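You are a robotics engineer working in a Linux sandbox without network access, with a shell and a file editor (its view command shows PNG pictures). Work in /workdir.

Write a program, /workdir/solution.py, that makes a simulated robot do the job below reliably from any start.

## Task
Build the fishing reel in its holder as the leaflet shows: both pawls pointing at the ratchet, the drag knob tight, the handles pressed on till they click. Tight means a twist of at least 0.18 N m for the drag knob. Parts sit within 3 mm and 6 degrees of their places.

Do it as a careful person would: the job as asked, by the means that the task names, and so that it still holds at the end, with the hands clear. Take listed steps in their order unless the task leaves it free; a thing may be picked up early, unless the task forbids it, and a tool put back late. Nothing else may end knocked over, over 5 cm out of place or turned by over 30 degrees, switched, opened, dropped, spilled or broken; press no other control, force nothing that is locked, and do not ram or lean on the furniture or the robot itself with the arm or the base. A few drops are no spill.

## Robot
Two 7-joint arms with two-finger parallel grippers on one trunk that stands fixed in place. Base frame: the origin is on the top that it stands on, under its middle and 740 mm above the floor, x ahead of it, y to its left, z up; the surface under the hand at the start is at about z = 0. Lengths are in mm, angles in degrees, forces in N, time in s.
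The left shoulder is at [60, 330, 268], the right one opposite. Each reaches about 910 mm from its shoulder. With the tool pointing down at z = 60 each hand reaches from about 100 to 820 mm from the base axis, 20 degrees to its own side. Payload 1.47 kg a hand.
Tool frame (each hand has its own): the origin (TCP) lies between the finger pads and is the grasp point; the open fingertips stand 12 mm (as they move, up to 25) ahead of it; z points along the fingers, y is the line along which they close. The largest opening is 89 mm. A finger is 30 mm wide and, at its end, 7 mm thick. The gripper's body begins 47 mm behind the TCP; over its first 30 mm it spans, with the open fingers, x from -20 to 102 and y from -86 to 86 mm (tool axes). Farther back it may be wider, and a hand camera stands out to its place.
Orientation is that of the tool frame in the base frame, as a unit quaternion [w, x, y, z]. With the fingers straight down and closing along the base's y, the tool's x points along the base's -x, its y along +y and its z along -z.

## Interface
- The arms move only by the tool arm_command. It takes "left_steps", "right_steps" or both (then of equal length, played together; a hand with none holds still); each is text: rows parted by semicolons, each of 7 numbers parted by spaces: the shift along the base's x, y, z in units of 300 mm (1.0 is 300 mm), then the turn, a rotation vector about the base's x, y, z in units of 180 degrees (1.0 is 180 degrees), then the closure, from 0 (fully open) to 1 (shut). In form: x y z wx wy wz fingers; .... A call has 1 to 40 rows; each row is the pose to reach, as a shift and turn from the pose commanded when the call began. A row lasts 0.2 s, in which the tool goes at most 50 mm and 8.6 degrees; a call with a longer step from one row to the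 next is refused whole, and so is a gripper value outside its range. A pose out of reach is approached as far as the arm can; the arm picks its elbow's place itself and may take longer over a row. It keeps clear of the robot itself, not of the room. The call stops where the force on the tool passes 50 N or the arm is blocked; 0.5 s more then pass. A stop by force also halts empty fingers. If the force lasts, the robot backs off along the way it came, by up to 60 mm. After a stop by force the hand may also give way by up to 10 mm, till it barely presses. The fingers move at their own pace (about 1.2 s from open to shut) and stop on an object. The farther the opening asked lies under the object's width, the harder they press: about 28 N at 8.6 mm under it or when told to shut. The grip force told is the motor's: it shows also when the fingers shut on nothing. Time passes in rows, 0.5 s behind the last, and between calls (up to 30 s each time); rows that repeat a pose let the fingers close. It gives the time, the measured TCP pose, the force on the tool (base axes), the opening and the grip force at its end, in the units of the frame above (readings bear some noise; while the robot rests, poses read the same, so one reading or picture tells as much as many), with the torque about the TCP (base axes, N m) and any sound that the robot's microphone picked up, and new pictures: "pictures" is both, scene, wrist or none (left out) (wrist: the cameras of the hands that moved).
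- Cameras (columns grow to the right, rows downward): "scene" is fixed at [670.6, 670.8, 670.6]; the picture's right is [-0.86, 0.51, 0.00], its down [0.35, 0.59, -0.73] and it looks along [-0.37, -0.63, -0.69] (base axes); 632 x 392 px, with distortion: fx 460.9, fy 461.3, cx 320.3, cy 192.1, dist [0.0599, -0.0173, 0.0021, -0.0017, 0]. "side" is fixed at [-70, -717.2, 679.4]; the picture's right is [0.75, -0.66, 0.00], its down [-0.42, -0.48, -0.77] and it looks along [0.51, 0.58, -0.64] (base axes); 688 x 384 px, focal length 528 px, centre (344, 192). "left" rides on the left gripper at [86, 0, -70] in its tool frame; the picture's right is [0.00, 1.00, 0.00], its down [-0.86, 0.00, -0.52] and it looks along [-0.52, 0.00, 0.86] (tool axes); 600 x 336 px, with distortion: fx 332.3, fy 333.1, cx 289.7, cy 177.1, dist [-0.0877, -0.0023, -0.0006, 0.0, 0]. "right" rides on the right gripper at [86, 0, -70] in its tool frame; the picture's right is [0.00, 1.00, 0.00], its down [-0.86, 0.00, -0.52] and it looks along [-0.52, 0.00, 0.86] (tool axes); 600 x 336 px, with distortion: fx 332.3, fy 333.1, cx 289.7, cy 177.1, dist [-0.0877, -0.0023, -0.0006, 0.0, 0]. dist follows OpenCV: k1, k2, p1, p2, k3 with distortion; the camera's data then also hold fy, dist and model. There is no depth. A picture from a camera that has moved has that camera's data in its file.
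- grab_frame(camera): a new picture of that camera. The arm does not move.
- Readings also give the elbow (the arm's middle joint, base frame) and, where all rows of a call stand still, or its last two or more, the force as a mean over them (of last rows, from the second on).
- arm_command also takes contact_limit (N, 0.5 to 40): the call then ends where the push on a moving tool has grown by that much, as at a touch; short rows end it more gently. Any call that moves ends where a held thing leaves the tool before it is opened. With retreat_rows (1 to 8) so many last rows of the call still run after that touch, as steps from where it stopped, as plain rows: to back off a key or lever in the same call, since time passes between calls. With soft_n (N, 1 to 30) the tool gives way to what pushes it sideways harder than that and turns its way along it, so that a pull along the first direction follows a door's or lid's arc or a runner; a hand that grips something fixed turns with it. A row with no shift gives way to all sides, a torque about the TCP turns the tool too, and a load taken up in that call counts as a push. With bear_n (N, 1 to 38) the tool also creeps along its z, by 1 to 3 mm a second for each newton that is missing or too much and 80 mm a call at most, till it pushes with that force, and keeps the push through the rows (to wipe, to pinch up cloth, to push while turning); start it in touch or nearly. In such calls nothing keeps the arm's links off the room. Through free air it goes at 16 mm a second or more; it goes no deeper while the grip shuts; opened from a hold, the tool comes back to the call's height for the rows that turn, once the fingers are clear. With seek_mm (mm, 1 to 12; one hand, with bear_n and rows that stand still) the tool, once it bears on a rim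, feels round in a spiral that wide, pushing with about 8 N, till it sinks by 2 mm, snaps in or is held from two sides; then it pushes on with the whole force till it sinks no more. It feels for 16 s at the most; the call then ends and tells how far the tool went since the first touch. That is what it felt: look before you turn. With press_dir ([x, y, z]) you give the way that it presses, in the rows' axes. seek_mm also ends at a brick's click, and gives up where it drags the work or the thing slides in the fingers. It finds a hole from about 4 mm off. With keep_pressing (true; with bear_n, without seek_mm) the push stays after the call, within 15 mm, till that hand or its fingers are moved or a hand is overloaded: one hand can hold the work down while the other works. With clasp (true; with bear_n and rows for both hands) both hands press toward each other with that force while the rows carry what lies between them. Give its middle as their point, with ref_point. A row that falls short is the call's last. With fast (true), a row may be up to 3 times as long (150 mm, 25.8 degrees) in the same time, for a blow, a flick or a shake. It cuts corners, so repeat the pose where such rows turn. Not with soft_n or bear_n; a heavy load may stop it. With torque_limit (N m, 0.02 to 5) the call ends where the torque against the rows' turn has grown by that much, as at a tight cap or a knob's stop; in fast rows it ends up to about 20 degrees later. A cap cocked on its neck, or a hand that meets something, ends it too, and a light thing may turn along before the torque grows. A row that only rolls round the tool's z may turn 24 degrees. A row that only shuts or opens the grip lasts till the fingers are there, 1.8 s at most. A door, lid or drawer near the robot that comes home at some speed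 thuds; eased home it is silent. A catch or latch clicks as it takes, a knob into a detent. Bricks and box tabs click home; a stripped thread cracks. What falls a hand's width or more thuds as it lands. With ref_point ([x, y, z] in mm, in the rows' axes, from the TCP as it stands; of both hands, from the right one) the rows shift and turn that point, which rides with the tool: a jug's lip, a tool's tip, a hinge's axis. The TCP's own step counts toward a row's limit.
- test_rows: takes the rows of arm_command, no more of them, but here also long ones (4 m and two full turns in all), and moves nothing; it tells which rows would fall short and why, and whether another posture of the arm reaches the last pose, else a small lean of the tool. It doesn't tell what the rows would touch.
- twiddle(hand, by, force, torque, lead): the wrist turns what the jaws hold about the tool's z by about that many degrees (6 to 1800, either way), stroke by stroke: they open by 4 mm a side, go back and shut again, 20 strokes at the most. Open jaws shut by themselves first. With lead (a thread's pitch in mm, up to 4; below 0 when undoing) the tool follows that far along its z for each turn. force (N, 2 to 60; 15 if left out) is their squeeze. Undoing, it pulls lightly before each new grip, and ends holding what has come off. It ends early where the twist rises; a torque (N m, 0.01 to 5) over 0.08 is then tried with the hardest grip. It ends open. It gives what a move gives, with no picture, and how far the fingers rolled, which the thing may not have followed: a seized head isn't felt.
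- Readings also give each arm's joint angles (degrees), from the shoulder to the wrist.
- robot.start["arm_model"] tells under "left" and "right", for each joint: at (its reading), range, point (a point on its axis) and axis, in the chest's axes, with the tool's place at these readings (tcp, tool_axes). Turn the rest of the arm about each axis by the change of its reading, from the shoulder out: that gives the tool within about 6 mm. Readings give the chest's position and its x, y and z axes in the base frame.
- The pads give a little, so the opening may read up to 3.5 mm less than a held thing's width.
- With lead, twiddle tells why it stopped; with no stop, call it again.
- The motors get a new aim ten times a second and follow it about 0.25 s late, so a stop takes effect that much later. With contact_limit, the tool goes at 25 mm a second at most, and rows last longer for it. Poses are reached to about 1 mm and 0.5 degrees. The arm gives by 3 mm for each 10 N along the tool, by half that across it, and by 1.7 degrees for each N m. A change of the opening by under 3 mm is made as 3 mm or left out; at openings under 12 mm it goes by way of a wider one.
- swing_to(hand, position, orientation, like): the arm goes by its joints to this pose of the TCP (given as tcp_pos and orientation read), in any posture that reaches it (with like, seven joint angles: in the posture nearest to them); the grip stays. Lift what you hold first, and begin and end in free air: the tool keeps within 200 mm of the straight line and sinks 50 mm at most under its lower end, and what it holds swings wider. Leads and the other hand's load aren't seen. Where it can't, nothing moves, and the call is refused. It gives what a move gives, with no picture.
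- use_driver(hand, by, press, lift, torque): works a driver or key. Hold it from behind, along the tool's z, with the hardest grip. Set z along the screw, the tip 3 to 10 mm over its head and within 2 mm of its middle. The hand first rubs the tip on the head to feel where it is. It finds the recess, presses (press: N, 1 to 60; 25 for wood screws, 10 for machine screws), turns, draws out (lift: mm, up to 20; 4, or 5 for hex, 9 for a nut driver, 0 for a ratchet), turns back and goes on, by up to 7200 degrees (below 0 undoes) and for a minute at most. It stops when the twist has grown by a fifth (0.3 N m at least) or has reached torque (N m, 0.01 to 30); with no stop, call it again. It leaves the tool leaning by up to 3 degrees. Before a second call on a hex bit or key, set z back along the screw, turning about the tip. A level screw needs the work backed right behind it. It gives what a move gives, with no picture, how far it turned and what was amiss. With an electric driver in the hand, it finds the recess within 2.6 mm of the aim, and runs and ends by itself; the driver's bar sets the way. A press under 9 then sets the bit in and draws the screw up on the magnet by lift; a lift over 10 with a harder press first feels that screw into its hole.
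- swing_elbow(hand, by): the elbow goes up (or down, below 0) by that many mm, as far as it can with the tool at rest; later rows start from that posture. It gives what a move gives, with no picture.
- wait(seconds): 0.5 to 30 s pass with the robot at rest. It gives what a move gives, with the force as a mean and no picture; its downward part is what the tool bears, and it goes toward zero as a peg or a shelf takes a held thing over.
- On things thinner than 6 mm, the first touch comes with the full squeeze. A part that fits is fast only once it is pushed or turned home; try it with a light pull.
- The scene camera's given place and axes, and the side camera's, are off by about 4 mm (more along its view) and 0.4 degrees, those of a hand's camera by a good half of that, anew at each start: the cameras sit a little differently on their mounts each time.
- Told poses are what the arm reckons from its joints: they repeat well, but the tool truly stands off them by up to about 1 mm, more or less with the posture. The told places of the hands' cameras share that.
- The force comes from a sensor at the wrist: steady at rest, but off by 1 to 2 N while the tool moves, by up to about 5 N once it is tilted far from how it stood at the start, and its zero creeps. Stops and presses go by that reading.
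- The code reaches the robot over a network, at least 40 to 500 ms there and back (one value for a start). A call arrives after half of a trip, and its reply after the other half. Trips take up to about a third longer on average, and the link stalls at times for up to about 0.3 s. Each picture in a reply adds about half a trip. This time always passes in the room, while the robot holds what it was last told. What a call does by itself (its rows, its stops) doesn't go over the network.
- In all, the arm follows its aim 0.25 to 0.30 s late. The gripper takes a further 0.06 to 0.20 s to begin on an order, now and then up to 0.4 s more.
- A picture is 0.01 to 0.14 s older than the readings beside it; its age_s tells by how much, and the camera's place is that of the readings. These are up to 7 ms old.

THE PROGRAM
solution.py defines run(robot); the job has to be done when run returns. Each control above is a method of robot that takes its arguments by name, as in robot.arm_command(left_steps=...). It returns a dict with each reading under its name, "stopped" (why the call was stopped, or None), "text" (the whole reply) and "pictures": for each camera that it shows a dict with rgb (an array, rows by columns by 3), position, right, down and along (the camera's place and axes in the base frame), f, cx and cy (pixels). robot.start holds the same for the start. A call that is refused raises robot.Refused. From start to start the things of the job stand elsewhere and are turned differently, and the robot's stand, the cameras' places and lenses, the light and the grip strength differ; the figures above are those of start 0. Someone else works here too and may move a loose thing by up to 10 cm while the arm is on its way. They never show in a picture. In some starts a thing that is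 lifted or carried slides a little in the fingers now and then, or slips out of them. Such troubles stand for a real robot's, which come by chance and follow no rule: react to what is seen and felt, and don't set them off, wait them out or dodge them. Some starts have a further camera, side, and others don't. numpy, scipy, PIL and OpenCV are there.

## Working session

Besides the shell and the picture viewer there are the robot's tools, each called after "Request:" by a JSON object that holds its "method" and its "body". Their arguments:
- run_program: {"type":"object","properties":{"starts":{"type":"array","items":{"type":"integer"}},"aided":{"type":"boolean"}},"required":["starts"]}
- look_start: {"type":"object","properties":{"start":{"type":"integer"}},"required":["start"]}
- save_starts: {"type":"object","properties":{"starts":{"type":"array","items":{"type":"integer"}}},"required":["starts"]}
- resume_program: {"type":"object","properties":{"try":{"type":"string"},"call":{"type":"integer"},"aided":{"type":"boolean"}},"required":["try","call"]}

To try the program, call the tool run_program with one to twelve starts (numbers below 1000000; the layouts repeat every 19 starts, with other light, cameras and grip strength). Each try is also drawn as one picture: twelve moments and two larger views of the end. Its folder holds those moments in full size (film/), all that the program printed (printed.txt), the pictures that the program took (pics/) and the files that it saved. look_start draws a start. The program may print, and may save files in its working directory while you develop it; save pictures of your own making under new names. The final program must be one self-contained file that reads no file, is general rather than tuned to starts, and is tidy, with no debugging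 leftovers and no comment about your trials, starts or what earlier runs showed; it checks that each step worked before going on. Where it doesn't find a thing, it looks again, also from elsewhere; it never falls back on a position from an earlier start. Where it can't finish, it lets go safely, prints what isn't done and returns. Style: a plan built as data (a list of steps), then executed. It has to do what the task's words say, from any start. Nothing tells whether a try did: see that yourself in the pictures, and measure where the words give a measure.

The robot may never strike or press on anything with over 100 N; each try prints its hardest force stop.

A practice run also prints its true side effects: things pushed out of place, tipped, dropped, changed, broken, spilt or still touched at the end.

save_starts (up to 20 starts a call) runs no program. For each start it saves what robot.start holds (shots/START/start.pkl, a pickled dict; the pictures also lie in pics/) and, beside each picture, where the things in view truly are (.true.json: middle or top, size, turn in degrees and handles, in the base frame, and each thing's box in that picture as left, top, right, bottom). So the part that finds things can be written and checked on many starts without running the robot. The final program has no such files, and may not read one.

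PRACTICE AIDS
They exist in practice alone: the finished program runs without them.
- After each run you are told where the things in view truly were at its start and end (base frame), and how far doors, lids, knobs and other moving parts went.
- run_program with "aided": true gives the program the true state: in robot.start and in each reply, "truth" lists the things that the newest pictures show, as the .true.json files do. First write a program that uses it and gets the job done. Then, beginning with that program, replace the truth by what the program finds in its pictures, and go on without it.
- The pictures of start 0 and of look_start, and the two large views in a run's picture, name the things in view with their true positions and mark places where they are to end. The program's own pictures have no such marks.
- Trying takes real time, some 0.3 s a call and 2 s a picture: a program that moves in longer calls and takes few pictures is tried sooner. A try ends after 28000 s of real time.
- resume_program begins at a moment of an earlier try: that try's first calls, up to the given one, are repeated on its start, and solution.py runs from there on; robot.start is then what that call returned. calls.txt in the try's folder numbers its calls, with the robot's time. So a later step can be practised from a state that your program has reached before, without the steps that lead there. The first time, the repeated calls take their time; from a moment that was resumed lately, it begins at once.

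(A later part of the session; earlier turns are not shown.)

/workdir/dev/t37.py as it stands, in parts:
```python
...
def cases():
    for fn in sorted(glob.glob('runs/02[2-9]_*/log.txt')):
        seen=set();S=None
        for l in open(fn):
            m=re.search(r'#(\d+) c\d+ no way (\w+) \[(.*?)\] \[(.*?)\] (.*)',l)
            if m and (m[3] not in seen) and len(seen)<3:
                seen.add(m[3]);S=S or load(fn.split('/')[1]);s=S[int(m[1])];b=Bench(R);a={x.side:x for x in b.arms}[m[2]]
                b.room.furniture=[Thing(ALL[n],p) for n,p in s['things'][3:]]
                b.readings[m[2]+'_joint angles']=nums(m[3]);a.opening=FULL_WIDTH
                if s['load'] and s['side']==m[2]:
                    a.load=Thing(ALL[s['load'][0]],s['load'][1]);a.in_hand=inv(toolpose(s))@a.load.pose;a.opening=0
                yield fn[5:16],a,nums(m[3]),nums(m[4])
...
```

```bash
cd /workdir; for f in runs/02[0-7]*/log.txt; do grep -H -A3 -E " load [a-z ]+\[[^]]*\] 0\.[0-2][0-9] 0\.[0-2][0-9]" $f | cut -c1-170 | sed 's#runs/##; s#/log.txt##' ; done | head -120
```

```text
020_start10: 358.4 #46 c208 load pawl[374.97 -82.40 39.73 y89.5 t0.1] 0.10 0.10 [ 0.2 -0.   0.  -0.   0. ] [ 0.1 -0.   0.3  0.  -0. ]
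020_start10- 364.5 #46 c211 lowered pawl 0 [0 0] 0.15 14 [-0.2 -0.2  0.1] [ 0.18 -0.28]
020_start10- 372.5 #46 c215 went left [ 57.   2.  -1. 128. -14.  44.  66.] [-9.  0.  9. -0. -1.  0.  0.]
020_start10- 373.9 #47 c217 reel holder[374.79 -49.84 0.16 y-0.0 t0.0] 0.72
--
020_start10: 494.1 #64 c286 load pawl[277.23 82.60 109.96 y-15.2 t0.1] 0.15 0.18 [ 0.  -0.4 -0.   0.  -0.7] [-0.1 -0.1 -0.2  0.6 -1.6]
020_start10- 497.3 #64 c287 went left [ 48.   7.   0. 125.   0.  48. -42.] [-0. -0.  0. -0. -0.  0.  0.]
020_start10: 498.6 #65 c289 load pawl[376.68 -17.97 110.61 y-88.6 t0.1] 0.16 0.20 [-0.  -0.1 -0.  -0.  -0.7] [ 0.6 -0.4  2.  -0.8 -2.8]
020_start10- 504.3 #66 c292 reel holder[374.64 -49.46 -0.04 y-0.2 t0.0] 0.66
020_start10- 504.3 #66 c292 frame [0.46 -0.29 16.00 y-90.1 t0.0] 0.65
020_start10: 504.3 #66 c292 load pawl[375.49 -17.80 40.19 y-90.1 t0.1] 0.07 0.12 [ 0.1 -0.1  0.   0.  -0. ] [ 0.2 -0.1  0.4  0.5 -0. ]
020_start10- 508.3 #66 c294 lowered pawl 0 [0 0] 14.07 14 [-0.3 -0.2 -0.3] [0.55 0.19]
020_start10- 510.7 #67 c297 reel holder[374.64 -49.30 -0.03 y-0.2 t0.0] 0.66
020_start10- 510.7 #67 c297 frame [0.47 -0.29 16.00 y-90.1 t0.0] 0.66
020_start10: 510.7 #67 c297 load pawl[375.22 -16.60 36.94 y-90.6 t0.4] 0.10 0.08 [ 0. -0.  0. -0.  0.] [-0.2 -0.1 -0.5 -0.1  0. ]
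020_start10- 514.6 #67 c299 lowered pawl 1 [0 0] 13.83 14 [-0.1 -0.1  0.1] [-0.32 -0.03]
020_start10- 518.2 #67 c302 lowered pawl 2 [1. 0.] 14.03 14 [-0.1 -0.5  0.1] [ 0.5 -0.1]
020_start10- 521.9 #67 c305 lowered pawl 3 [-1.  0.] 14.03 14 [-0.4 -0.1 -0.2] [-0.12  0.47]
--
020_start10: 565.5 #68 c339 load pawl[319.12 140.47 109.09 y-0.8 t0.4] 0.08 0.25 [ 0.  -0.1  0.   0.   0.1] [ 0.4 -0.5  1.3  0.2 -8.5]
020_start10- 574.7 #68 c341 set down pawl[319.75 139.68 -1.59 y-0.4 t0.2] -2.00
020_start10- 582.1 #68 c345 went left [ 37. -36.   0. 162.  -1.  44.   8.] [ 0.  0. -0. -0. -0.  0.  0.]
020_start10- 583.5 #69 c347 recognise [320. 140.  16.] [[pawl[319.78 138.32 0.00 y6.6 t0.0] 0.41]] 0.77
--
020_start10: 605.1 #72 c360 load pawl[319.90 137.19 110.08 y13.9 t0.2] 0.11 0.21 [ 0.5  0.1  0.  -0.   0. ] [ 0.4 -0.1  1.4 -0.7 -2.8]
020_start10- 608.5 #72 c361 went left [ 48.   7.   0. 125.   0.  48. -42.] [-5. -0.  5. -1. -1.  1.  0.]
020_start10: 609.9 #73 c363 load pawl[376.59 -17.63 110.42 y-87.0 t0.5] 0.19 0.22 [ 0.2 -0.2  0.  -0.  -0.5] [ 0.1 -0.4 -0.  -0.1 -6.7]
020_start10- 615.6 #74 c366 reel holder[374.93 -49.48 -0.02 y-0.2 t0.0] 0.64
020_start10- 615.6 #74 c366 frame [0.49 -0.31 16.00 y-90.1 t0.0] 0.64
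020_start10: 615.6 #74 c366 load pawl[375.28 -17.55 40.11 y-90.1 t0.1] 0.27 0.27 [ 0.3  0.2  0.  -0.   0. ] [0.2 0.2 0.2 0.  0.2]
020_start10- 619.4 #74 c368 lowered pawl 0 [0 0] 12.42 14 [-0.3 -0.4 -0.1] [0.74 0.11]
020_start10- 621.9 #75 c371 reel holder[375.02 -49.46 0.02 y-0.1 t0.0] 0.63
020_start10- 621.9 #75 c371 frame [0.56 -0.38 16.00 y-90.2 t0.0] 0.64
020_start10: 621.9 #75 c371 load pawl[375.54 -16.87 35.51 y-90.7 t0.1] 0.22 0.20 [0.1 0.2 0.  0.  0.1] [-0.1  0.3 -0.7  0.1  0.3]
020_start10- 625.5 #75 c373 lowered pawl 1 [0 0] 12.65 14 [-0.3 -0.3 -0.2] [-0.19 -0.03]
020_start10- 629.2 #75 c376 lowered pawl 2 [1. 0.] 12.45 14 [-0.4 -0.5 -0.4] [ 0.84 -0.37]
020_start10- 633.0 #75 c379 lowered pawl 3 [-1.  0.] 12.45 14 [-0.3 -0.4 -0.1] [-1.29  0.47]
--
020_start10: 675.3 #76 c413 load pawl[318.95 140.60 109.76 y-45.5 t0.2] 0.18 0.15 [-0.5 -0.1 -0.  -0.  -0.2] [-0.1 -0.2 -0.4 -0.1 -4.2]
020_start10- 683.6 #76 c415 set down pawl[320.30 139.48 -1.35 y-45.4 t0.1] -1.34
020_start10- 691.5 #76 c419 went left [ 37. -36.   0. 162.  -1.  44.   8.] [-0.  0.  0. -0.  0.  0.  0.]
020_start10- 692.9 #77 c421 recognise [320. 140.  16.] [[pawl[318.98 139.23 0.00 y-25.2 t0.0] 0.41] [handle[322.19 138.10 0.00 y0.0 t0.0] 0.19]] 0.77
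--
020_start10: 714.1 #80 c434 load pawl[318.91 138.53 109.95 y-27.8 t0.2] 0.09 0.17 [ 0.2  0.   0.  -0.   0.2] [ 0.5 -0.4  1.4  0.  -3.5]
020_start10- 717.0 #80 c435 went left [ 48.   7.   0. 125.   0.  48. -43.] [-2. -0.  2. -0. -0.  0.  0.]
020_start10: 718.5 #81 c437 load pawl[377.60 -17.67 110.13 y-89.8 t0.4] 0.13 0.25 [-0.2 -0.5 -0.  -0.  -0.4] [ 0.4 -0.6  1.4 -1.3 -9.3]
020_start10- 724.0 #82 c440 reel holder[374.97 -49.51 -0.07 y-0.1 t0.0] 0.62
020_start10- 724.0 #82 c440 frame [0.58 -0.39 16.00 y-90.2 t0.0] 0.64
020_start10- 724.0 #82 c440 load pawl[375.99 -17.50 39.99 y-90.5 t0.2] 0.34 0.40 [-0.4  0.2 -0.   0.   0.2] [-0.2  0.1 -0.6 -0.7  0.8]
020_start12: 301.6 #45 c194 load pawl[375.27 -16.24 40.12 y-90.7 t0.1] 0.00 0.00 [-0. -0. -0.  0. -0.] [-0. -0. -0.  0. -0.]
020_start12- 308.2 #45 c197 lowered pawl 0 [0 0] 0.64 14 [-0.1 -0.1  0.3] [0.48 0.1 ]
020_start12- 316.4 #45 c201 went left [ 57.   2.  -1. 128. -14.  44.  65.] [-5. -0.  5.  0. -0.  0. -0.]
020_start12- 317.5 #46 c203 reel holder[374.93 -48.94 -0.31 y-0.7 t0.0] 0.75
020_start15: 249.5 #39 c169 load pawl[375.21 -182.60 40.04 y89.7 t0.1] 0.00 0.00 [ 0.  0.  0. -0.  0.] [ 0.  0.  0. -0.  0.]
020_start15- 254.4 #39 c172 lowered pawl 0 [0 0] 0.45 14 [0.4 0.  0.5] [-0.25  0.2 ]
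020_start15- 262.2 #39 c176 went right [ 33. -27.   2. 157.  -9.  41.  41.] [-1.  0.  1. -0.  1. -0. -0.]
020_start15- 263.3 #40 c178 reel holder[374.66 -150.47 -0.42 y-0.2 t0.0] 0.74
--
020_start15: 297.2 #45 c198 load pawl[375.51 -118.71 39.61 y-90.4 t0.2] 0.05 0.05 [ 0.1 -0.1  0.   0.  -0. ] [ 0.1 -0.   0.4 -0.2 -0. ]
020_start15- 302.8 #45 c201 lowered pawl 0 [0 0] 0.30 14 [-0.3  0.1  0.7] [0.02 0.13]
020_start15- 310.4 #45 c205 went left [ 66.  17.  -4. 108. -12.  50.  69.] [ 1.  0. -1. -0.  0.  0. -0.]
020_start15- 311.5 #46 c207 reel holder[374.94 -150.16 -0.65 y-0.1 t0.0] 0.66
020_start16: 402.8 #52 c268 load pawl[376.82 -18.35 39.92 y-89.9 t0.3] 0.08 0.10 [ 0.2 -0.   0.  -0.   0. ] [ 0.1 -0.   0.2 -0.1  0. ]
020_start16- 408.4 #52 c271 lowered pawl 0 [0 0] 0.30 14 [-0.7  0.1  0.8] [0.32 0.55]
020_start16- 416.7 #52 c275 went left [ 57.   2.  -1. 128. -14.  44.  65.] [-6. -0.  6.  0. -1.  0.  1.]
020_start16- 417.9 #53 c277 reel holder[376.22 -49.76 -0.44 y-0.1 t0.0] 0.70
020_start8: 355.8 #41 c191 load pawl[326.25 -131.43 39.53 y90.8 t0.1] 0.10 0.10 [-0.1  0.1 -0.  -0.  -0. ] [-0.   0.1 -0.1 -0.3 -0. ]
020_start8- 362.2 #41 c194 lowered pawl 0 [0 0] 0.94 14 [ 0.  -0.1  0. ] [ 0.52 -0.68]
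020_start8- 371.4 #41 c198 went right [ 45. -28.   3. 157. -11.  43.  55.] [ 1. -0. -1.  0. -1.  0.  0.]
020_start8- 372.8 #42 c200 reel holder[325.37 -100.03 -0.48 y0.4 t0.0] 0.73
020_start9: 225.9 #28 c157 load frame[259.66 377.48 115.49 y135.5 t5.1] 0.11 0.14 [ 0.  -0.  -0.   0.  -0.4] [ 0.1 -0.3  0.3 -0.9  0.2]
020_start9- 225.9 #28 c157 PRINT put the frame on the holder: something lies where the frame was to be put down
020_start9- 225.9 #28 c157 STEP put the frame on the holder 3
020_start9- 225.9 #28 c157 PRINT put the frame on the holder: there is no place to put the frame down
022_start20: 300.2 #43 c185 load pawl[324.09 -68.88 40.02 y-89.6 t0.2] 0.07 0.07 [-0.2  0.  -0.  -0.   0. ] [ 0.  -0.1 -0.  -0.3 -0. ]
022_start20- 305.6 #43 c188 lowered pawl 0 [0 0] 0.21 14 [ 0.2 -0.8  0. ] [0.43 0.14]
022_start20- 314.4 #43 c192 went left [ 67.   5.  -2. 123. -15.  47.  74.] [-5. -0.  5.  0. -1. -0.  0.]
022_start20- 315.6 #44 c194 reel holder[324.05 -101.00 0.00 y0.1 t0.0] 0.73
022_start21: 366.0 #55 c234 load pawl[374.81 16.40 40.01 y89.8 t0.3] 0.24 0.25 [ 0.2 -0.1  0.   0.   0. ] [ 0.1 -0.1  0.1 -0.  -0. ]
022_start21- 371.5 #55 c237 lowered pawl 0 [0 0] 0.50 14 [ 0.2 -0.4  0.5] [ 0.59 -0.  ]
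022_start21- 379.9 #55 c241 went right [ 57.   2.  -1. 128. -14.  44.  66.] [-6. -0.  6.  0. -0. -0.  0.]
022_start21- 381.1 #56 c243 reel holder[374.33 48.13 -0.13 y-0.3 t0.0] 0.70
--
022_start21: 415.7 #61 c264 load pawl[374.23 79.02 39.88 y-89.8 t0.3] 0.14 0.18 [ 0.1  0.1  0.  -0.   0. ] [-0.   0.1 -0.2 -0.1 -0. ]
022_start21- 420.9 #61 c267 lowered pawl 0 [0 0] 0.46 14 [0.1 0.1 0.6] [-0.03 -0.  ]
022_start21- 428.7 #61 c271 went left [ 46. -13.   2. 144. -13.  41.  56.] [-4. -0.  4.  0.  2. -0. -1.]
022_start21- 429.9 #62 c273 reel holder[374.98 48.53 0.28 y-0.1 t0.0] 0.71
022_start24: 303.7 #40 c175 load pawl[375.62 17.51 40.28 y89.6 t0.2] 0.00 0.00 [-0.  0.  0.  0. -0.] [-0.  0.  0.  0. -0.]
022_start24- 309.6 #40 c178 lowered pawl 0 [0 0] 0.54 14 [0.  0.  0.1] [-0.17 -0.6 ]
022_start24- 317.5 #40 c182 went left [ 46. -13.   2. 144. -13.  41.  57.] [-3. -0.  2.  0.  1. -1. -0.]
022_start24- 318.8 #41 c184 reel holder[374.61 49.19 -0.10 y-0.0 t0.0] 0.74
--
022_start24: 350.6 #46 c203 load pawl[376.18 81.77 40.04 y-90.3 t0.1] 0.00 0.00 [0. 0. 0. 0. 0.] [0. 0. 0. 0. 0.]
022_start24- 356.4 #46 c206 lowered pawl 0 [0 0] 0.02 14 [-0.2 -0.3  0.4] [-0.13  0.27]
022_start24- 365.3 #46 c210 went left [ 46. -13.   2. 144. -13.  41.  56.] [-2. -0.  2.  0.  1.  0. -1.]
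022_start24- 366.6 #47 c212 reel holder[374.77 49.64 0.02 y-0.1 t0.0] 0.74
022_start25: 473.9 #64 c274 load pawl[376.68 81.57 39.87 y-90.1 t0.4] 0.05 0.05 [-0.1 -0.1 -0.  -0.  -0. ] [-0.1 -0.  -0.3  0.  -0. ]
022_start25- 479.4 #64 c277 lowered pawl 0 [0 0] 0.15 14 [ 0.6 -0.4  0.2] [0.01 0.23]
022_start25- 488.3 #64 c281 went left [ 45. -13.   2. 144. -13.  41.  56.] [-3. -0.  3.  0.  1. -0. -1.]
022_start25- 489.5 #65 c283 reel holder[375.49 49.75 -0.02 y-0.1 t0.0] 0.71
022_start28: 753.1 #99 c474 load pawl[273.96 -82.71 40.40 y89.9 t0.1] 0.09 0.13 [ 0.1 -0.   0.  -0.   0. ] [-0.  -0.2  0.1 -0.1 -0. ]
022_start28- 758.0 #99 c477 lowered pawl 0 [0 0] 0.44 14 [-0.3  0.3  1.1] [ 0.24 -0.25]
022_start28- 765.6 #99 c481 went right [ 58. -25.   3. 154. -13.  46.  69.] [-3.  0.  3. -0.  1. -0. -1.]
022_start28- 766.8 #100 c483 reel holder[274.32 -50.68 -0.26 y-0.1 t0.0] 0.62
--
022_start28: 873.4 #119 c558 load pawl[274.04 -17.12 39.49 y-90.0 t0.1] 0.03 0.05 [-0.1 -0.1 -0.   0.   0. ] [-0.2 -0.1 -0.7  0.3  0. ]
022_start28- 878.5 #119 c561 lowered pawl 0 [0 0] 0.30 14 [-0.4 -0.8  0.1] [0.06 0.32]
022_start28- 886.4 #119 c565 went left [ 67.  -7.   1. 137. -15.  46.  78.] [-6.  0.  6. -0.  1. -0. -1.]
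022_start28- 887.5 #120 c567 reel holder[273.91 -50.27 -0.17 y0.3 t0.0] 0.71
022_start29: 369.4 #46 c213 load pawl[375.25 -83.07 40.51 y90.0 t0.1] 0.00 0.00 [ 0.  0. -0. -0.  0.] [ 0.  0. -0. -0.  0.]
022_start29- 375.4 #46 c216 lowered pawl 0 [0 0] -0.15 14 [0.  0.3 0.3] [-0.63 -0.11]
022_start29- 383.4 #46 c220 went left [ 57.   2.  -1. 128. -14.  44.  66.] [-10.  -0.  10.   0.  -1.   0.   1.]
022_start29- 384.7 #47 c222 reel holder[374.32 -50.41 0.38 y0.1 t0.0] 0.74
--
022_start29: 424.3 #53 c245 load pawl[374.92 -18.33 40.75 y-90.3 t0.1] 0.21 0.23 [-0.  -0.1  0.  -0.  -0. ] [-0.2 -0.2 -0.5  0.  -0. ]
022_start29- 430.3 #53 c248 lowered pawl 0 [0 0] 0.03 14 [0.1 0.2 0.8] [0.34 0.2 ]
022_start29- 438.8 #53 c252 went left [ 57.   2.  -1. 128. -14.  44.  66.] [-4.  0.  4. -0. -0. -0. -0.]
022_start29- 440.1 #54 c254 reel holder[374.49 -50.49 0.39 y0.1 t0.0] 0.76
022_start32: 386.4 #41 c192 load pawl[325.55 -133.79 39.86 y90.3 t0.0] 0.00 0.00 [ 0.  0.  0. -0.  0.] [ 0.  0.  0. -0.  0.]
022_start32- 393.1 #41 c195 lowered pawl 0 [0 0] 0.41 14 [-0.1  0.5  0.1] [ 0.01 -0.55]
```

```bash
cd /workdir; cat src/d_vision.py
```

```text
# ---------------------------------------------------------------- pictures

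SIGHT_LINE = np.r_[np.arange(0.8, 20, 0.8), np.arange(20, 130, 2.0)]


class Image:
    """What views and charts share: free marks the pixels that count, foreign those that are not table."""

    BLUR = 2    # by so many pixels things show larger than they are

    def paint(self, layer, cloud, value):
        cv2.fillConvexPoly(layer, cv2.convexHull((self.project(cloud) * 16).astype(np.int32)), value, shift=4)

    def hide(self, cloud):
        """Leaves out what lies behind the convex hull of some points."""
        self.paint(self.free, cloud, 0)

    def silhouette(self, thing, grown=0):
        layer = np.zeros_like(self.free)
        for slab in thing.shape.slabs:
            self.paint(layer, apply(thing.pose, slab), 1)
        return cv2.dilate(layer, disc(grown))

    def leave_out(self, things, grown=2):
        for thing in things:
            self.free[self.silhouette(thing, grown) > 0] = 0

    def match(self, thing, reach):
        """Slides a thing by up to reach pixels to where its silhouette stands out best; returns how well, up to 1."""
        inside = self.silhouette(thing)
        around = cv2.dilate(inside, disc(self.BLUR + 4)) - cv2.dilate(inside, disc(self.BLUR))
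        if not inside.any():
            return 0.0
        x, y, w, h = cv2.boundingRect(around)
        stencil = (inside / inside.sum() - around / around.sum())[y:y + h, x:x + w].astype(np.float32)
        evidence = np.pad((self.foreign - 0.5) * self.free, reach)[y:y + h + 2 * reach, x:x + w + 2 * reach]
        return self.slide(thing, cv2.matchTemplate(evidence.astype(np.float32), stencil, cv2.TM_CCORR))

    def slide(self, thing, scores):
        """Moves a thing on its level as far as the best score lies off the middle one; returns that score."""
        _, score, _, best = cv2.minMaxLoc(scores)
        middle = thing.middle
        pixel = self.project(middle) + best - len(scores) // 2
        thing.pose = shift(*self.on_level(pixel, middle[2]) - middle) @ thing.pose
        return score

    def search(self, kind, poses, reach):
        """A thing of the kind, slid from one of the poses to where it matches best, and how well it does."""
        tries = [Thing(kind, pose) for pose in poses]
        scores = [self.match(thing, reach) for thing in tries]
        return tries[np.argmax(scores)], max(scores)


def disc(radius):
    return cv2.getStructuringElement(cv2.MORPH_ELLIPSE, (2 * radius + 1, 2 * radius + 1))


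def edge_strength(slope, brightness):
    return np.clip((slope / (brightness + 30) - 0.025) / 0.09, 0, 1)


def camera_pose(picture):
    pose = shift(*picture["position"])
    pose[:3, :3] = Rotation.from_matrix(np.c_[picture["right"], picture["down"], picture["along"]]).as_matrix()
    return pose


class View(Image):
    """A picture from a hand's camera. camera is its told pose on the tool, mount its true pose from the told one."""

    def __init__(self, picture, camera, mount, width):
        self.image = picture["rgb"].astype(np.float32)
        self.told = camera_pose(picture)
        self.tool = self.told @ inv(camera)
        self.pose = self.told @ mount
        self.focal = np.array([picture["f"], picture.get("fy", picture["f"])])
        self.centre = np.array([picture["cx"], picture["cy"]])
        self.dist = np.array(picture.get("dist", np.zeros(5)), float)
        self.free = np.pad(np.ones(np.subtract(self.image.shape[:2], 6), np.uint8), 3)
        for cloud in finger_clouds(width):
            self.hide(apply(self.tool, cloud))
        self.levels = np.log(cv2.GaussianBlur(self.image, (0, 0), 0.7) + 6)
        self.foreign = self.unlike_table()
        self.table = np.median(self.levels[self.foreign <= self.foreign[self.free > 0].min() + 0.2], 0)

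    @property
    def eye(self):
        return self.pose[:3, 3]

    def project(self, points):
        local = (points - self.eye) @ self.pose[:3, :3]
        x, y = np.moveaxis(local[..., :2] / np.maximum(local[..., 2:], 1.0), -1, 0)
        k1, k2, p1, p2, k3 = self.dist
        r2 = np.minimum(x * x + y * y, 2.0)
        gain = 1 + r2 * (k1 + r2 * (k2 + r2 * k3))
        bent = [x * gain + 2 * p1 * x * y + p2 * (r2 + 2 * x * x), y * gain + 2 * p2 * x * y + p1 * (r2 + 2 * y * y)]
        return np.stack(bent, -1) * self.focal + self.centre

    def paint(self, layer, cloud, value):
        """Paints the part of a cloud's hull that lies in front of the camera."""
        depth = (cloud - self.eye) @ self.pose[:3, 2] - 20
        front = depth > 0
        share = depth[front, None, None] / (depth[front, None, None] - depth[~front, None])
        cuts = cloud[front, None] + share * (cloud[~front] - cloud[front, None])
        if front.any():
            super().paint(layer, np.vstack([cloud[front], cuts.reshape(-1, 3)]), value)

    def on_level(self, pixel, z):
        """The point at height z that shows at a pixel."""
        lens = np.array([[self.focal[0], 0, self.centre[0]], [0, self.focal[1], self.centre[1]], [0, 0, 1]])
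        ray = self.pose[:3, :3] @ np.r_[cv2.undistortPoints(np.array([[pixel]], float), lens, self.dist).ravel(), 1]
        return self.eye + ray * (z - self.eye[2]) / ray[2]

    def sample(self, layer, pixels):
        """A layer's values at a two-dimensional array of pixels; zero outside the picture."""
        return cv2.remap(layer, pixels.astype(np.float32), None, cv2.INTER_LINEAR)

    def unlike_table(self):
        """0 where the table shows and 1 elsewhere: in any light, only the table has R B well over G G."""
        red, green, blue = np.moveaxis(self.levels, -1, 0)
        tint = red + blue - 2 * green
        usual = max(np.percentile(tint[self.free > 0], 80), 0.25)
        nearby = cv2.morphologyEx(cv2.GaussianBlur(tint, (0, 0), 3), cv2.MORPH_CLOSE, np.ones((71, 71)))
        return np.clip((0.8 - tint / np.clip(nearby, 0.45 * usual, usual)) / 0.55, 0, 1)

    def tone(self, thing):
        """How a thing's colour stands to the table's."""
        inside = self.levels[self.silhouette(thing) * self.free > 0]
        _, green, blue = np.median(inside, 0) - self.table if len(inside) else np.zeros(3)
        return "yellow" if green - blue > 0.2 else "dark" if green < 0.25 else "pale"

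    def edges(self, thing, solids):
        """The points on a thing's edges that no solids hide from this view, and their tangents, in its frame."""
        points, tangents = thing.shape.edges(apply(inv(thing.pose), self.eye))
        in_room = apply(thing.pose, points)
        seen = self.sample(self.free, self.project(in_room)[None])[0] > 0
        rays = unit(self.eye - in_room[seen])
        march = (in_room[seen, None] + rays[:, None] * SIGHT_LINE[:, None]).reshape(-1, 3)
        hidden = np.any([other.shape.holds(apply(inv(other.pose), march)) for other in solids], 0)
        seen[seen] = ~hidden.reshape(-1, len(SIGHT_LINE)).any(1)
        return points[seen], tangents[seen]

    def across(self, points, tangents):
        """The pixels of edge points, with the directions along and across the edge."""
        pixels = self.project(points)
        along = unit(self.project(points + 0.1 * tangents) - pixels)
        return pixels, along, along[:, ::-1] * (-1, 1)

    def snap(self, points, tangents, reach):
        """The picture's nearest edge within reach of each point: pixel, normal and strength from 0 to 1."""
        pixels, along, normal = self.across(points, tangents)
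        steps = np.arange(-reach - 2, reach + 2.01, 0.5)
        line = pixels[:, None] + steps[:, None] * normal[:, None]
        profile = np.mean([self.sample(self.image, line + k * along[:, None]) for k in (-1, 0, 1)], 0)
        slope = 2 * norm(gaussian_filter1d(profile, 1.3, axis=1, order=1, mode="nearest"), axis=2)
        peak = (slope >= np.roll(slope, 1, 1)) & (slope > np.roll(slope, -1, 1)) & (np.abs(steps) <= reach)
        best = np.argmax(np.sqrt(slope * peak) * np.exp(-0.5 * (steps / (0.6 * reach)) ** 2), 1)
        best, rows = np.clip(best, 1, len(steps) - 2), np.arange(len(points))
        before, top, after = (slope[rows, best + k] for k in (-1, 0, 1))
        bend = np.minimum(before - 2 * top + after, -1e-6)
        offset = steps[best] + 0.5 * np.clip(0.5 * (before - after) / bend, -1, 1)
        return pixels + offset[:, None] * normal, normal, edge_strength(top * peak[rows, best], profile.mean((1, 2)))


class Sketch(View):
    """A view in which things are matched by their edges alone, and only to edges that no known thing accounts for."""

    NORMALS = polar(1, np.arange(0, 180, 22.5))
    MARGIN = 80

    def __init__(self, view, known):
        vars(self).update(vars(view))
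        self.known = known
        smooth = cv2.GaussianBlur(self.image, (0, 0), 0.8)
        right, down = (cv2.Sobel(smooth, cv2.CV_32F, *order, scale=1 / 8) for order in ((1, 0), (0, 1)))
        slopes = np.array([norm(right * x + down * y, axis=2) for x, y in self.NORMALS], np.float32)
        steepest = slopes.max(0) + 1e-6
        strength = edge_strength(steepest, smooth.mean(2)) * self.free
        grid = np.stack(np.meshgrid(*map(np.arange, self.free.shape[::-1])), -1)
        pixels, along, normals = map(np.vstack, zip(*[self.outline(thing, known) for thing in known]))
        self.layers = []
        for normal, slope in zip(self.NORMALS, slopes):
            ridge = slope >= np.maximum(self.sample(slope, grid + normal), self.sample(slope, grid - normal))
            layer = (strength * ridge * (slope / steepest) ** 4).astype(np.float32)
            strokes = (pixels[:, None] + along[:, None] * [[-5], [5]])[np.abs(normals @ normal) > 0.8]
            cv2.polylines(layer, list(np.round(strokes).astype(np.int32)), False, 0, 3)
            spread = np.max([cv2.dilate(layer, disc(off)) * np.exp(-off ** 2 / 7) for off in range(5)], 0)
            self.layers.append(np.pad(spread.astype(np.float32), self.MARGIN))

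    def outline(self, thing, solids):
        points, tangents = self.edges(thing, solids)
        return self.across(apply(thing.pose, points), tangents @ thing.pose[:3, :3].T)

    def match(self, thing, reach):
        """Slides a thing to where its edges, of all directions alike, are met best; returns how well, up to 1."""
        pixels, _, normals = self.outline(thing, [thing])
        if not len(pixels):
            return 0.0
        ways = np.abs(normals @ self.NORMALS.T).argmax(1)
        weights = 1 / (np.bincount(ways)[ways] + len(ways) / 12)
        weights *= min(3 * len(ways) / len(thing.shape.edges(self.eye)[0]), 1) / weights.sum()
        corners, size = np.round(pixels).astype(int) + self.MARGIN - reach, 2 * reach + 1
        return self.slide(thing, sum(weight * self.layers[way][y:y + size, x:x + size]
                                     for weight, way, (x, y) in zip(weights.tolist(), ways, corners)))


class Chart(Image):
    """The table from straight above, put together from views: a cell is foreign if none shows table there."""

    BLUR = 0
    CELL = 2.5
    CORNER = np.array([-100.0, -640.0])

    def __init__(self, views):
        cells = np.stack(np.meshgrid(np.arange(360), np.arange(512)), -1)
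        points = np.dstack([self.CORNER + self.CELL * cells, np.full(cells.shape[:2], 3.0)])
        self.foreign = np.ones(cells.shape[:2], np.float32)
        self.free = np.zeros(cells.shape[:2], np.uint8)
        for view in views:
            pixels = view.project(points)
            seen = view.sample(view.free * 255, pixels) == 255
            shown = view.sample(cv2.dilate(view.foreign, disc(1)), pixels)
            self.foreign[seen] = np.minimum(self.foreign, shown)[seen]
            self.free[seen] = 1
        plain = cv2.morphologyEx(self.free * (self.foreign < 0.2), cv2.MORPH_OPEN, disc(4))
        _, labels, stats, _ = cv2.connectedComponentsWithStats(plain, connectivity=4)
        self.bare = (labels == 1 + stats[1:, cv2.CC_STAT_AREA].argmax()).astype(np.uint8)
        self.table = cv2.convexHull(cv2.findNonZero(self.bare))
        self.far_edge = self.on_level(self.table[:, 0].max(0), 0)[0]

    def project(self, points):
        return (points[..., :2] - self.CORNER) / self.CELL

    def on_level(self, cell, z):
        return np.r_[self.CORNER + self.CELL * np.asarray(cell), z]

    def specks(self):
        """The middles of patches on the table that are as small as a small part."""
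        _, _, stats, middles = cv2.connectedComponentsWithStats(self.free * (self.foreign > 0.5))
        return [self.on_level(middle, 0) for (*_, w, h, area), middle in zip(stats[1:], middles[1:])
                if area * self.CELL ** 2 > 70 and max(w, h) * self.CELL < 80
                and cv2.pointPolygonTest(self.table, tuple(middle), True) > 2]


def finger_clouds(width):
    """Corners of boxes round the fingers and their links, in the tool frame."""
    tip, half = fingertip(width), width / 2
    boxes = [(16, -0.5, 8.5, tip + 0.3, tip - 60), (12, 0, 15, tip - 13, tip - 60), (16, 0, 25, tip - 44, tip - 70)]
    return [np.array([(x, side * (half + y), z) for x in (-reach, reach) for y in ys for z in (z0, z1)])
            for side in (-1, 1) for reach, *ys, z0, z1 in boxes]


def fit(views, group, leeway, fixed=(), axes=np.eye(4), reaches=(5, 3, 2, 1.5, 1.5), unsure=(), play=(1, 0)):
    """Moves a group of things as one till their edges lie on those in the pictures; returns the share that does.

    leeway is the spread of three shifts and three turns along the axes, about the first thing's middle.
    Fixed things only hide others. The cameras of unsure views move too, all alike, with that play in shift and turn.
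    """
    starts, eyes = [thing.pose for thing in group], [view.pose for view in unsure]
    pivot = shift(*group[0].middle - axes[:3, 3]) @ axes
    leeway = np.r_[leeway, np.repeat(play, 3) * bool(unsure)]
    active = np.flatnonzero(leeway)
    state = np.zeros(12)

    def misses(values):
        for thing, start in zip(group, starts):
            thing.pose = pivot @ nudge(values[:6]) @ inv(pivot) @ start
        for view, eye in zip(unsure, eyes):
            view.pose = eye @ nudge(values[6:])
        return np.concatenate([np.sum((view.project(apply(thing.pose, points)) - pixels) * normals, 1)
                               for view, thing, points, pixels, normals, _ in matches])

    for reach in reaches:
        matches = []
        for view in views:
            for thing in group:
                points, tangents = view.edges(thing, {*group, *fixed})
                if len(points):
                    found = view.snap(apply(thing.pose, points), tangents @ thing.pose[:3, :3].T, reach)
                    matches.append((view, thing, points, *found))
        if not matches:
            return 0.0
        strength = np.concatenate([match[5] for match in matches])
        miss = misses(state)
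        J = np.array([(misses(state + 0.01 * np.eye(12)[i]) - miss) / 0.01 for i in active]).T
        prior, step = leeway[active] ** -2.0, np.zeros(len(active))
        for _ in range(8):
            weight = strength / (1 + ((miss + J @ step) / (0.25 * reach)) ** 2)
            step = np.linalg.solve(J.T @ (J * weight[:, None]) + np.diag(prior),
                                   -J.T @ (weight * miss) - prior * state[active])
        state[active] += step
        met = strength * np.exp(-0.5 * (misses(state) / 0.7) ** 2)
    return met.sum() / max(len(met), 20)


def settle(views, thing, fixed=(), reaches=(5, 3, 2, 1.5, 1.5), slant=0):
    """Fits a thing at rest: on something level, unless it leans already or is given leeway to slant."""
    slant = slant or 4 * (abs(thing.lean) > 3)
    turns = 10 if thing.kind.period or thing.lie else 0
    return fit(views, [thing], (3, 3, slant / 2.5, slant, slant, turns), fixed, reaches=reaches, unsure=views[1:])


def best_of(scores, count):
    """The entries with the highest scores, the best first."""
    return dict(sorted(scores.items(), key=lambda entry: -entry[1])[:count])


def placings(view, kind, point, upset, reach, count):
    """For each way in which a part can rest near a point, the few that match the view best, and how well."""
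    covers = {}
    for rests in kind.rests(upset):
        things = [Thing(kind, shift(*point) @ rest) for rest in rests]
        covers.update(best_of({thing: view.match(thing, reach) for thing in things}, count))
    return covers


def likeness(views, thing, fixed, **options):
    """Fits a thing and tells how much its edges, its outline and its colour are like what the views show."""
    views = [copy(view) for view in views]
    share = settle(views, thing, fixed, **options)
    cover = np.mean([view.match(Thing(thing.kind, thing.pose), 0) for view in views])
    likely = (thing.bottom > -5) * (1 - min(abs(thing.lean), 15) / 120)
    return share * cover * likely * (1 if thing.kind.tone in ("", views[0].tone(thing)) else 0.65)


def recognise(view, point, kinds, dropped, fixed):
    """The thing of one of the kinds that rests on the table near a point, or None."""
    covers = {}
    for kind in kinds:
        upset = kind in dropped or kind is HANDLE
        covers.update(placings(view, kind, point, upset, int(20 + kind.shape.radius / 2), 24))
    least = max(max(covers.values()) - 0.15, 0.35)
    scores = {thing: likeness([view], thing, fixed) for thing, cover in covers.items() if cover > least}
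    note("recognise", point, ranking(scores, list(scores.values())), least)
    return max(scores, key=scores.get) if scores and max(scores.values()) > 0.34 else None


def variants(thing, eye):
    """Things that look much like this one from a place: four farther or nearer, and others tipped or turned."""
    pivot = apply(thing.pose, thing.shape.edges(apply(inv(thing.pose), eye))[0].mean(0))
    steps = [(*unit(eye - pivot) * way, 0, 0, 0) for way in (-20, -10, 10, 20)]
    steps += [(0, 0, 0, *polar(min(16, 900 / thing.shape.radius), way), 0) for way in range(0, 360, 60)]
    steps += [(0, 0, 0, 0, 0, yaw) for yaw in (-15, 15)]
    return [Thing(thing.kind, shift(*pivot) @ nudge(step) @ shift(*-pivot) @ thing.pose) for step in steps]


def trace(sketches, starts):
    """Fits things freely, and variants of the best ones; returns their likeness, the best first."""
    def fitted(things):
        for thing in things:
            sketches[0].match(thing, 5)
        return {thing: likeness(sketches, thing, sketches[0].known, reaches=(7, 5, 4, 3, 2, 1.5, 1.5), slant=7)
                for thing in things}

    waiting, done = fitted(starts), {}
    while waiting and len(done) < 6:
        thing = max(waiting, key=waiting.get)
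        done[thing] = waiting.pop(thing)
        (other, score), = best_of(fitted(variants(thing, sketches[0].eye)), 1).items()
        if score > done[thing] + 0.01:
            waiting[other] = score
    note("trace", len(sketches), ranking({**waiting, **done}, [*waiting.values(), *done.values()]))
    return best_of({**waiting, **done}, None)


def distinct(things):
    """The first of the things that lie at about the same place and point about the same way."""
    kept = []
    for thing in things:
        if all(norm(thing.middle - other.middle) > 25 or thing.pose[:3, 2] @ other.pose[:3, 2] < 0.9
               or (thing.kind.period == 360 and thing.pose[:3, 0] @ other.pose[:3, 0] < 0.8) for other in kept):
            kept.append(thing)
    return kept
```

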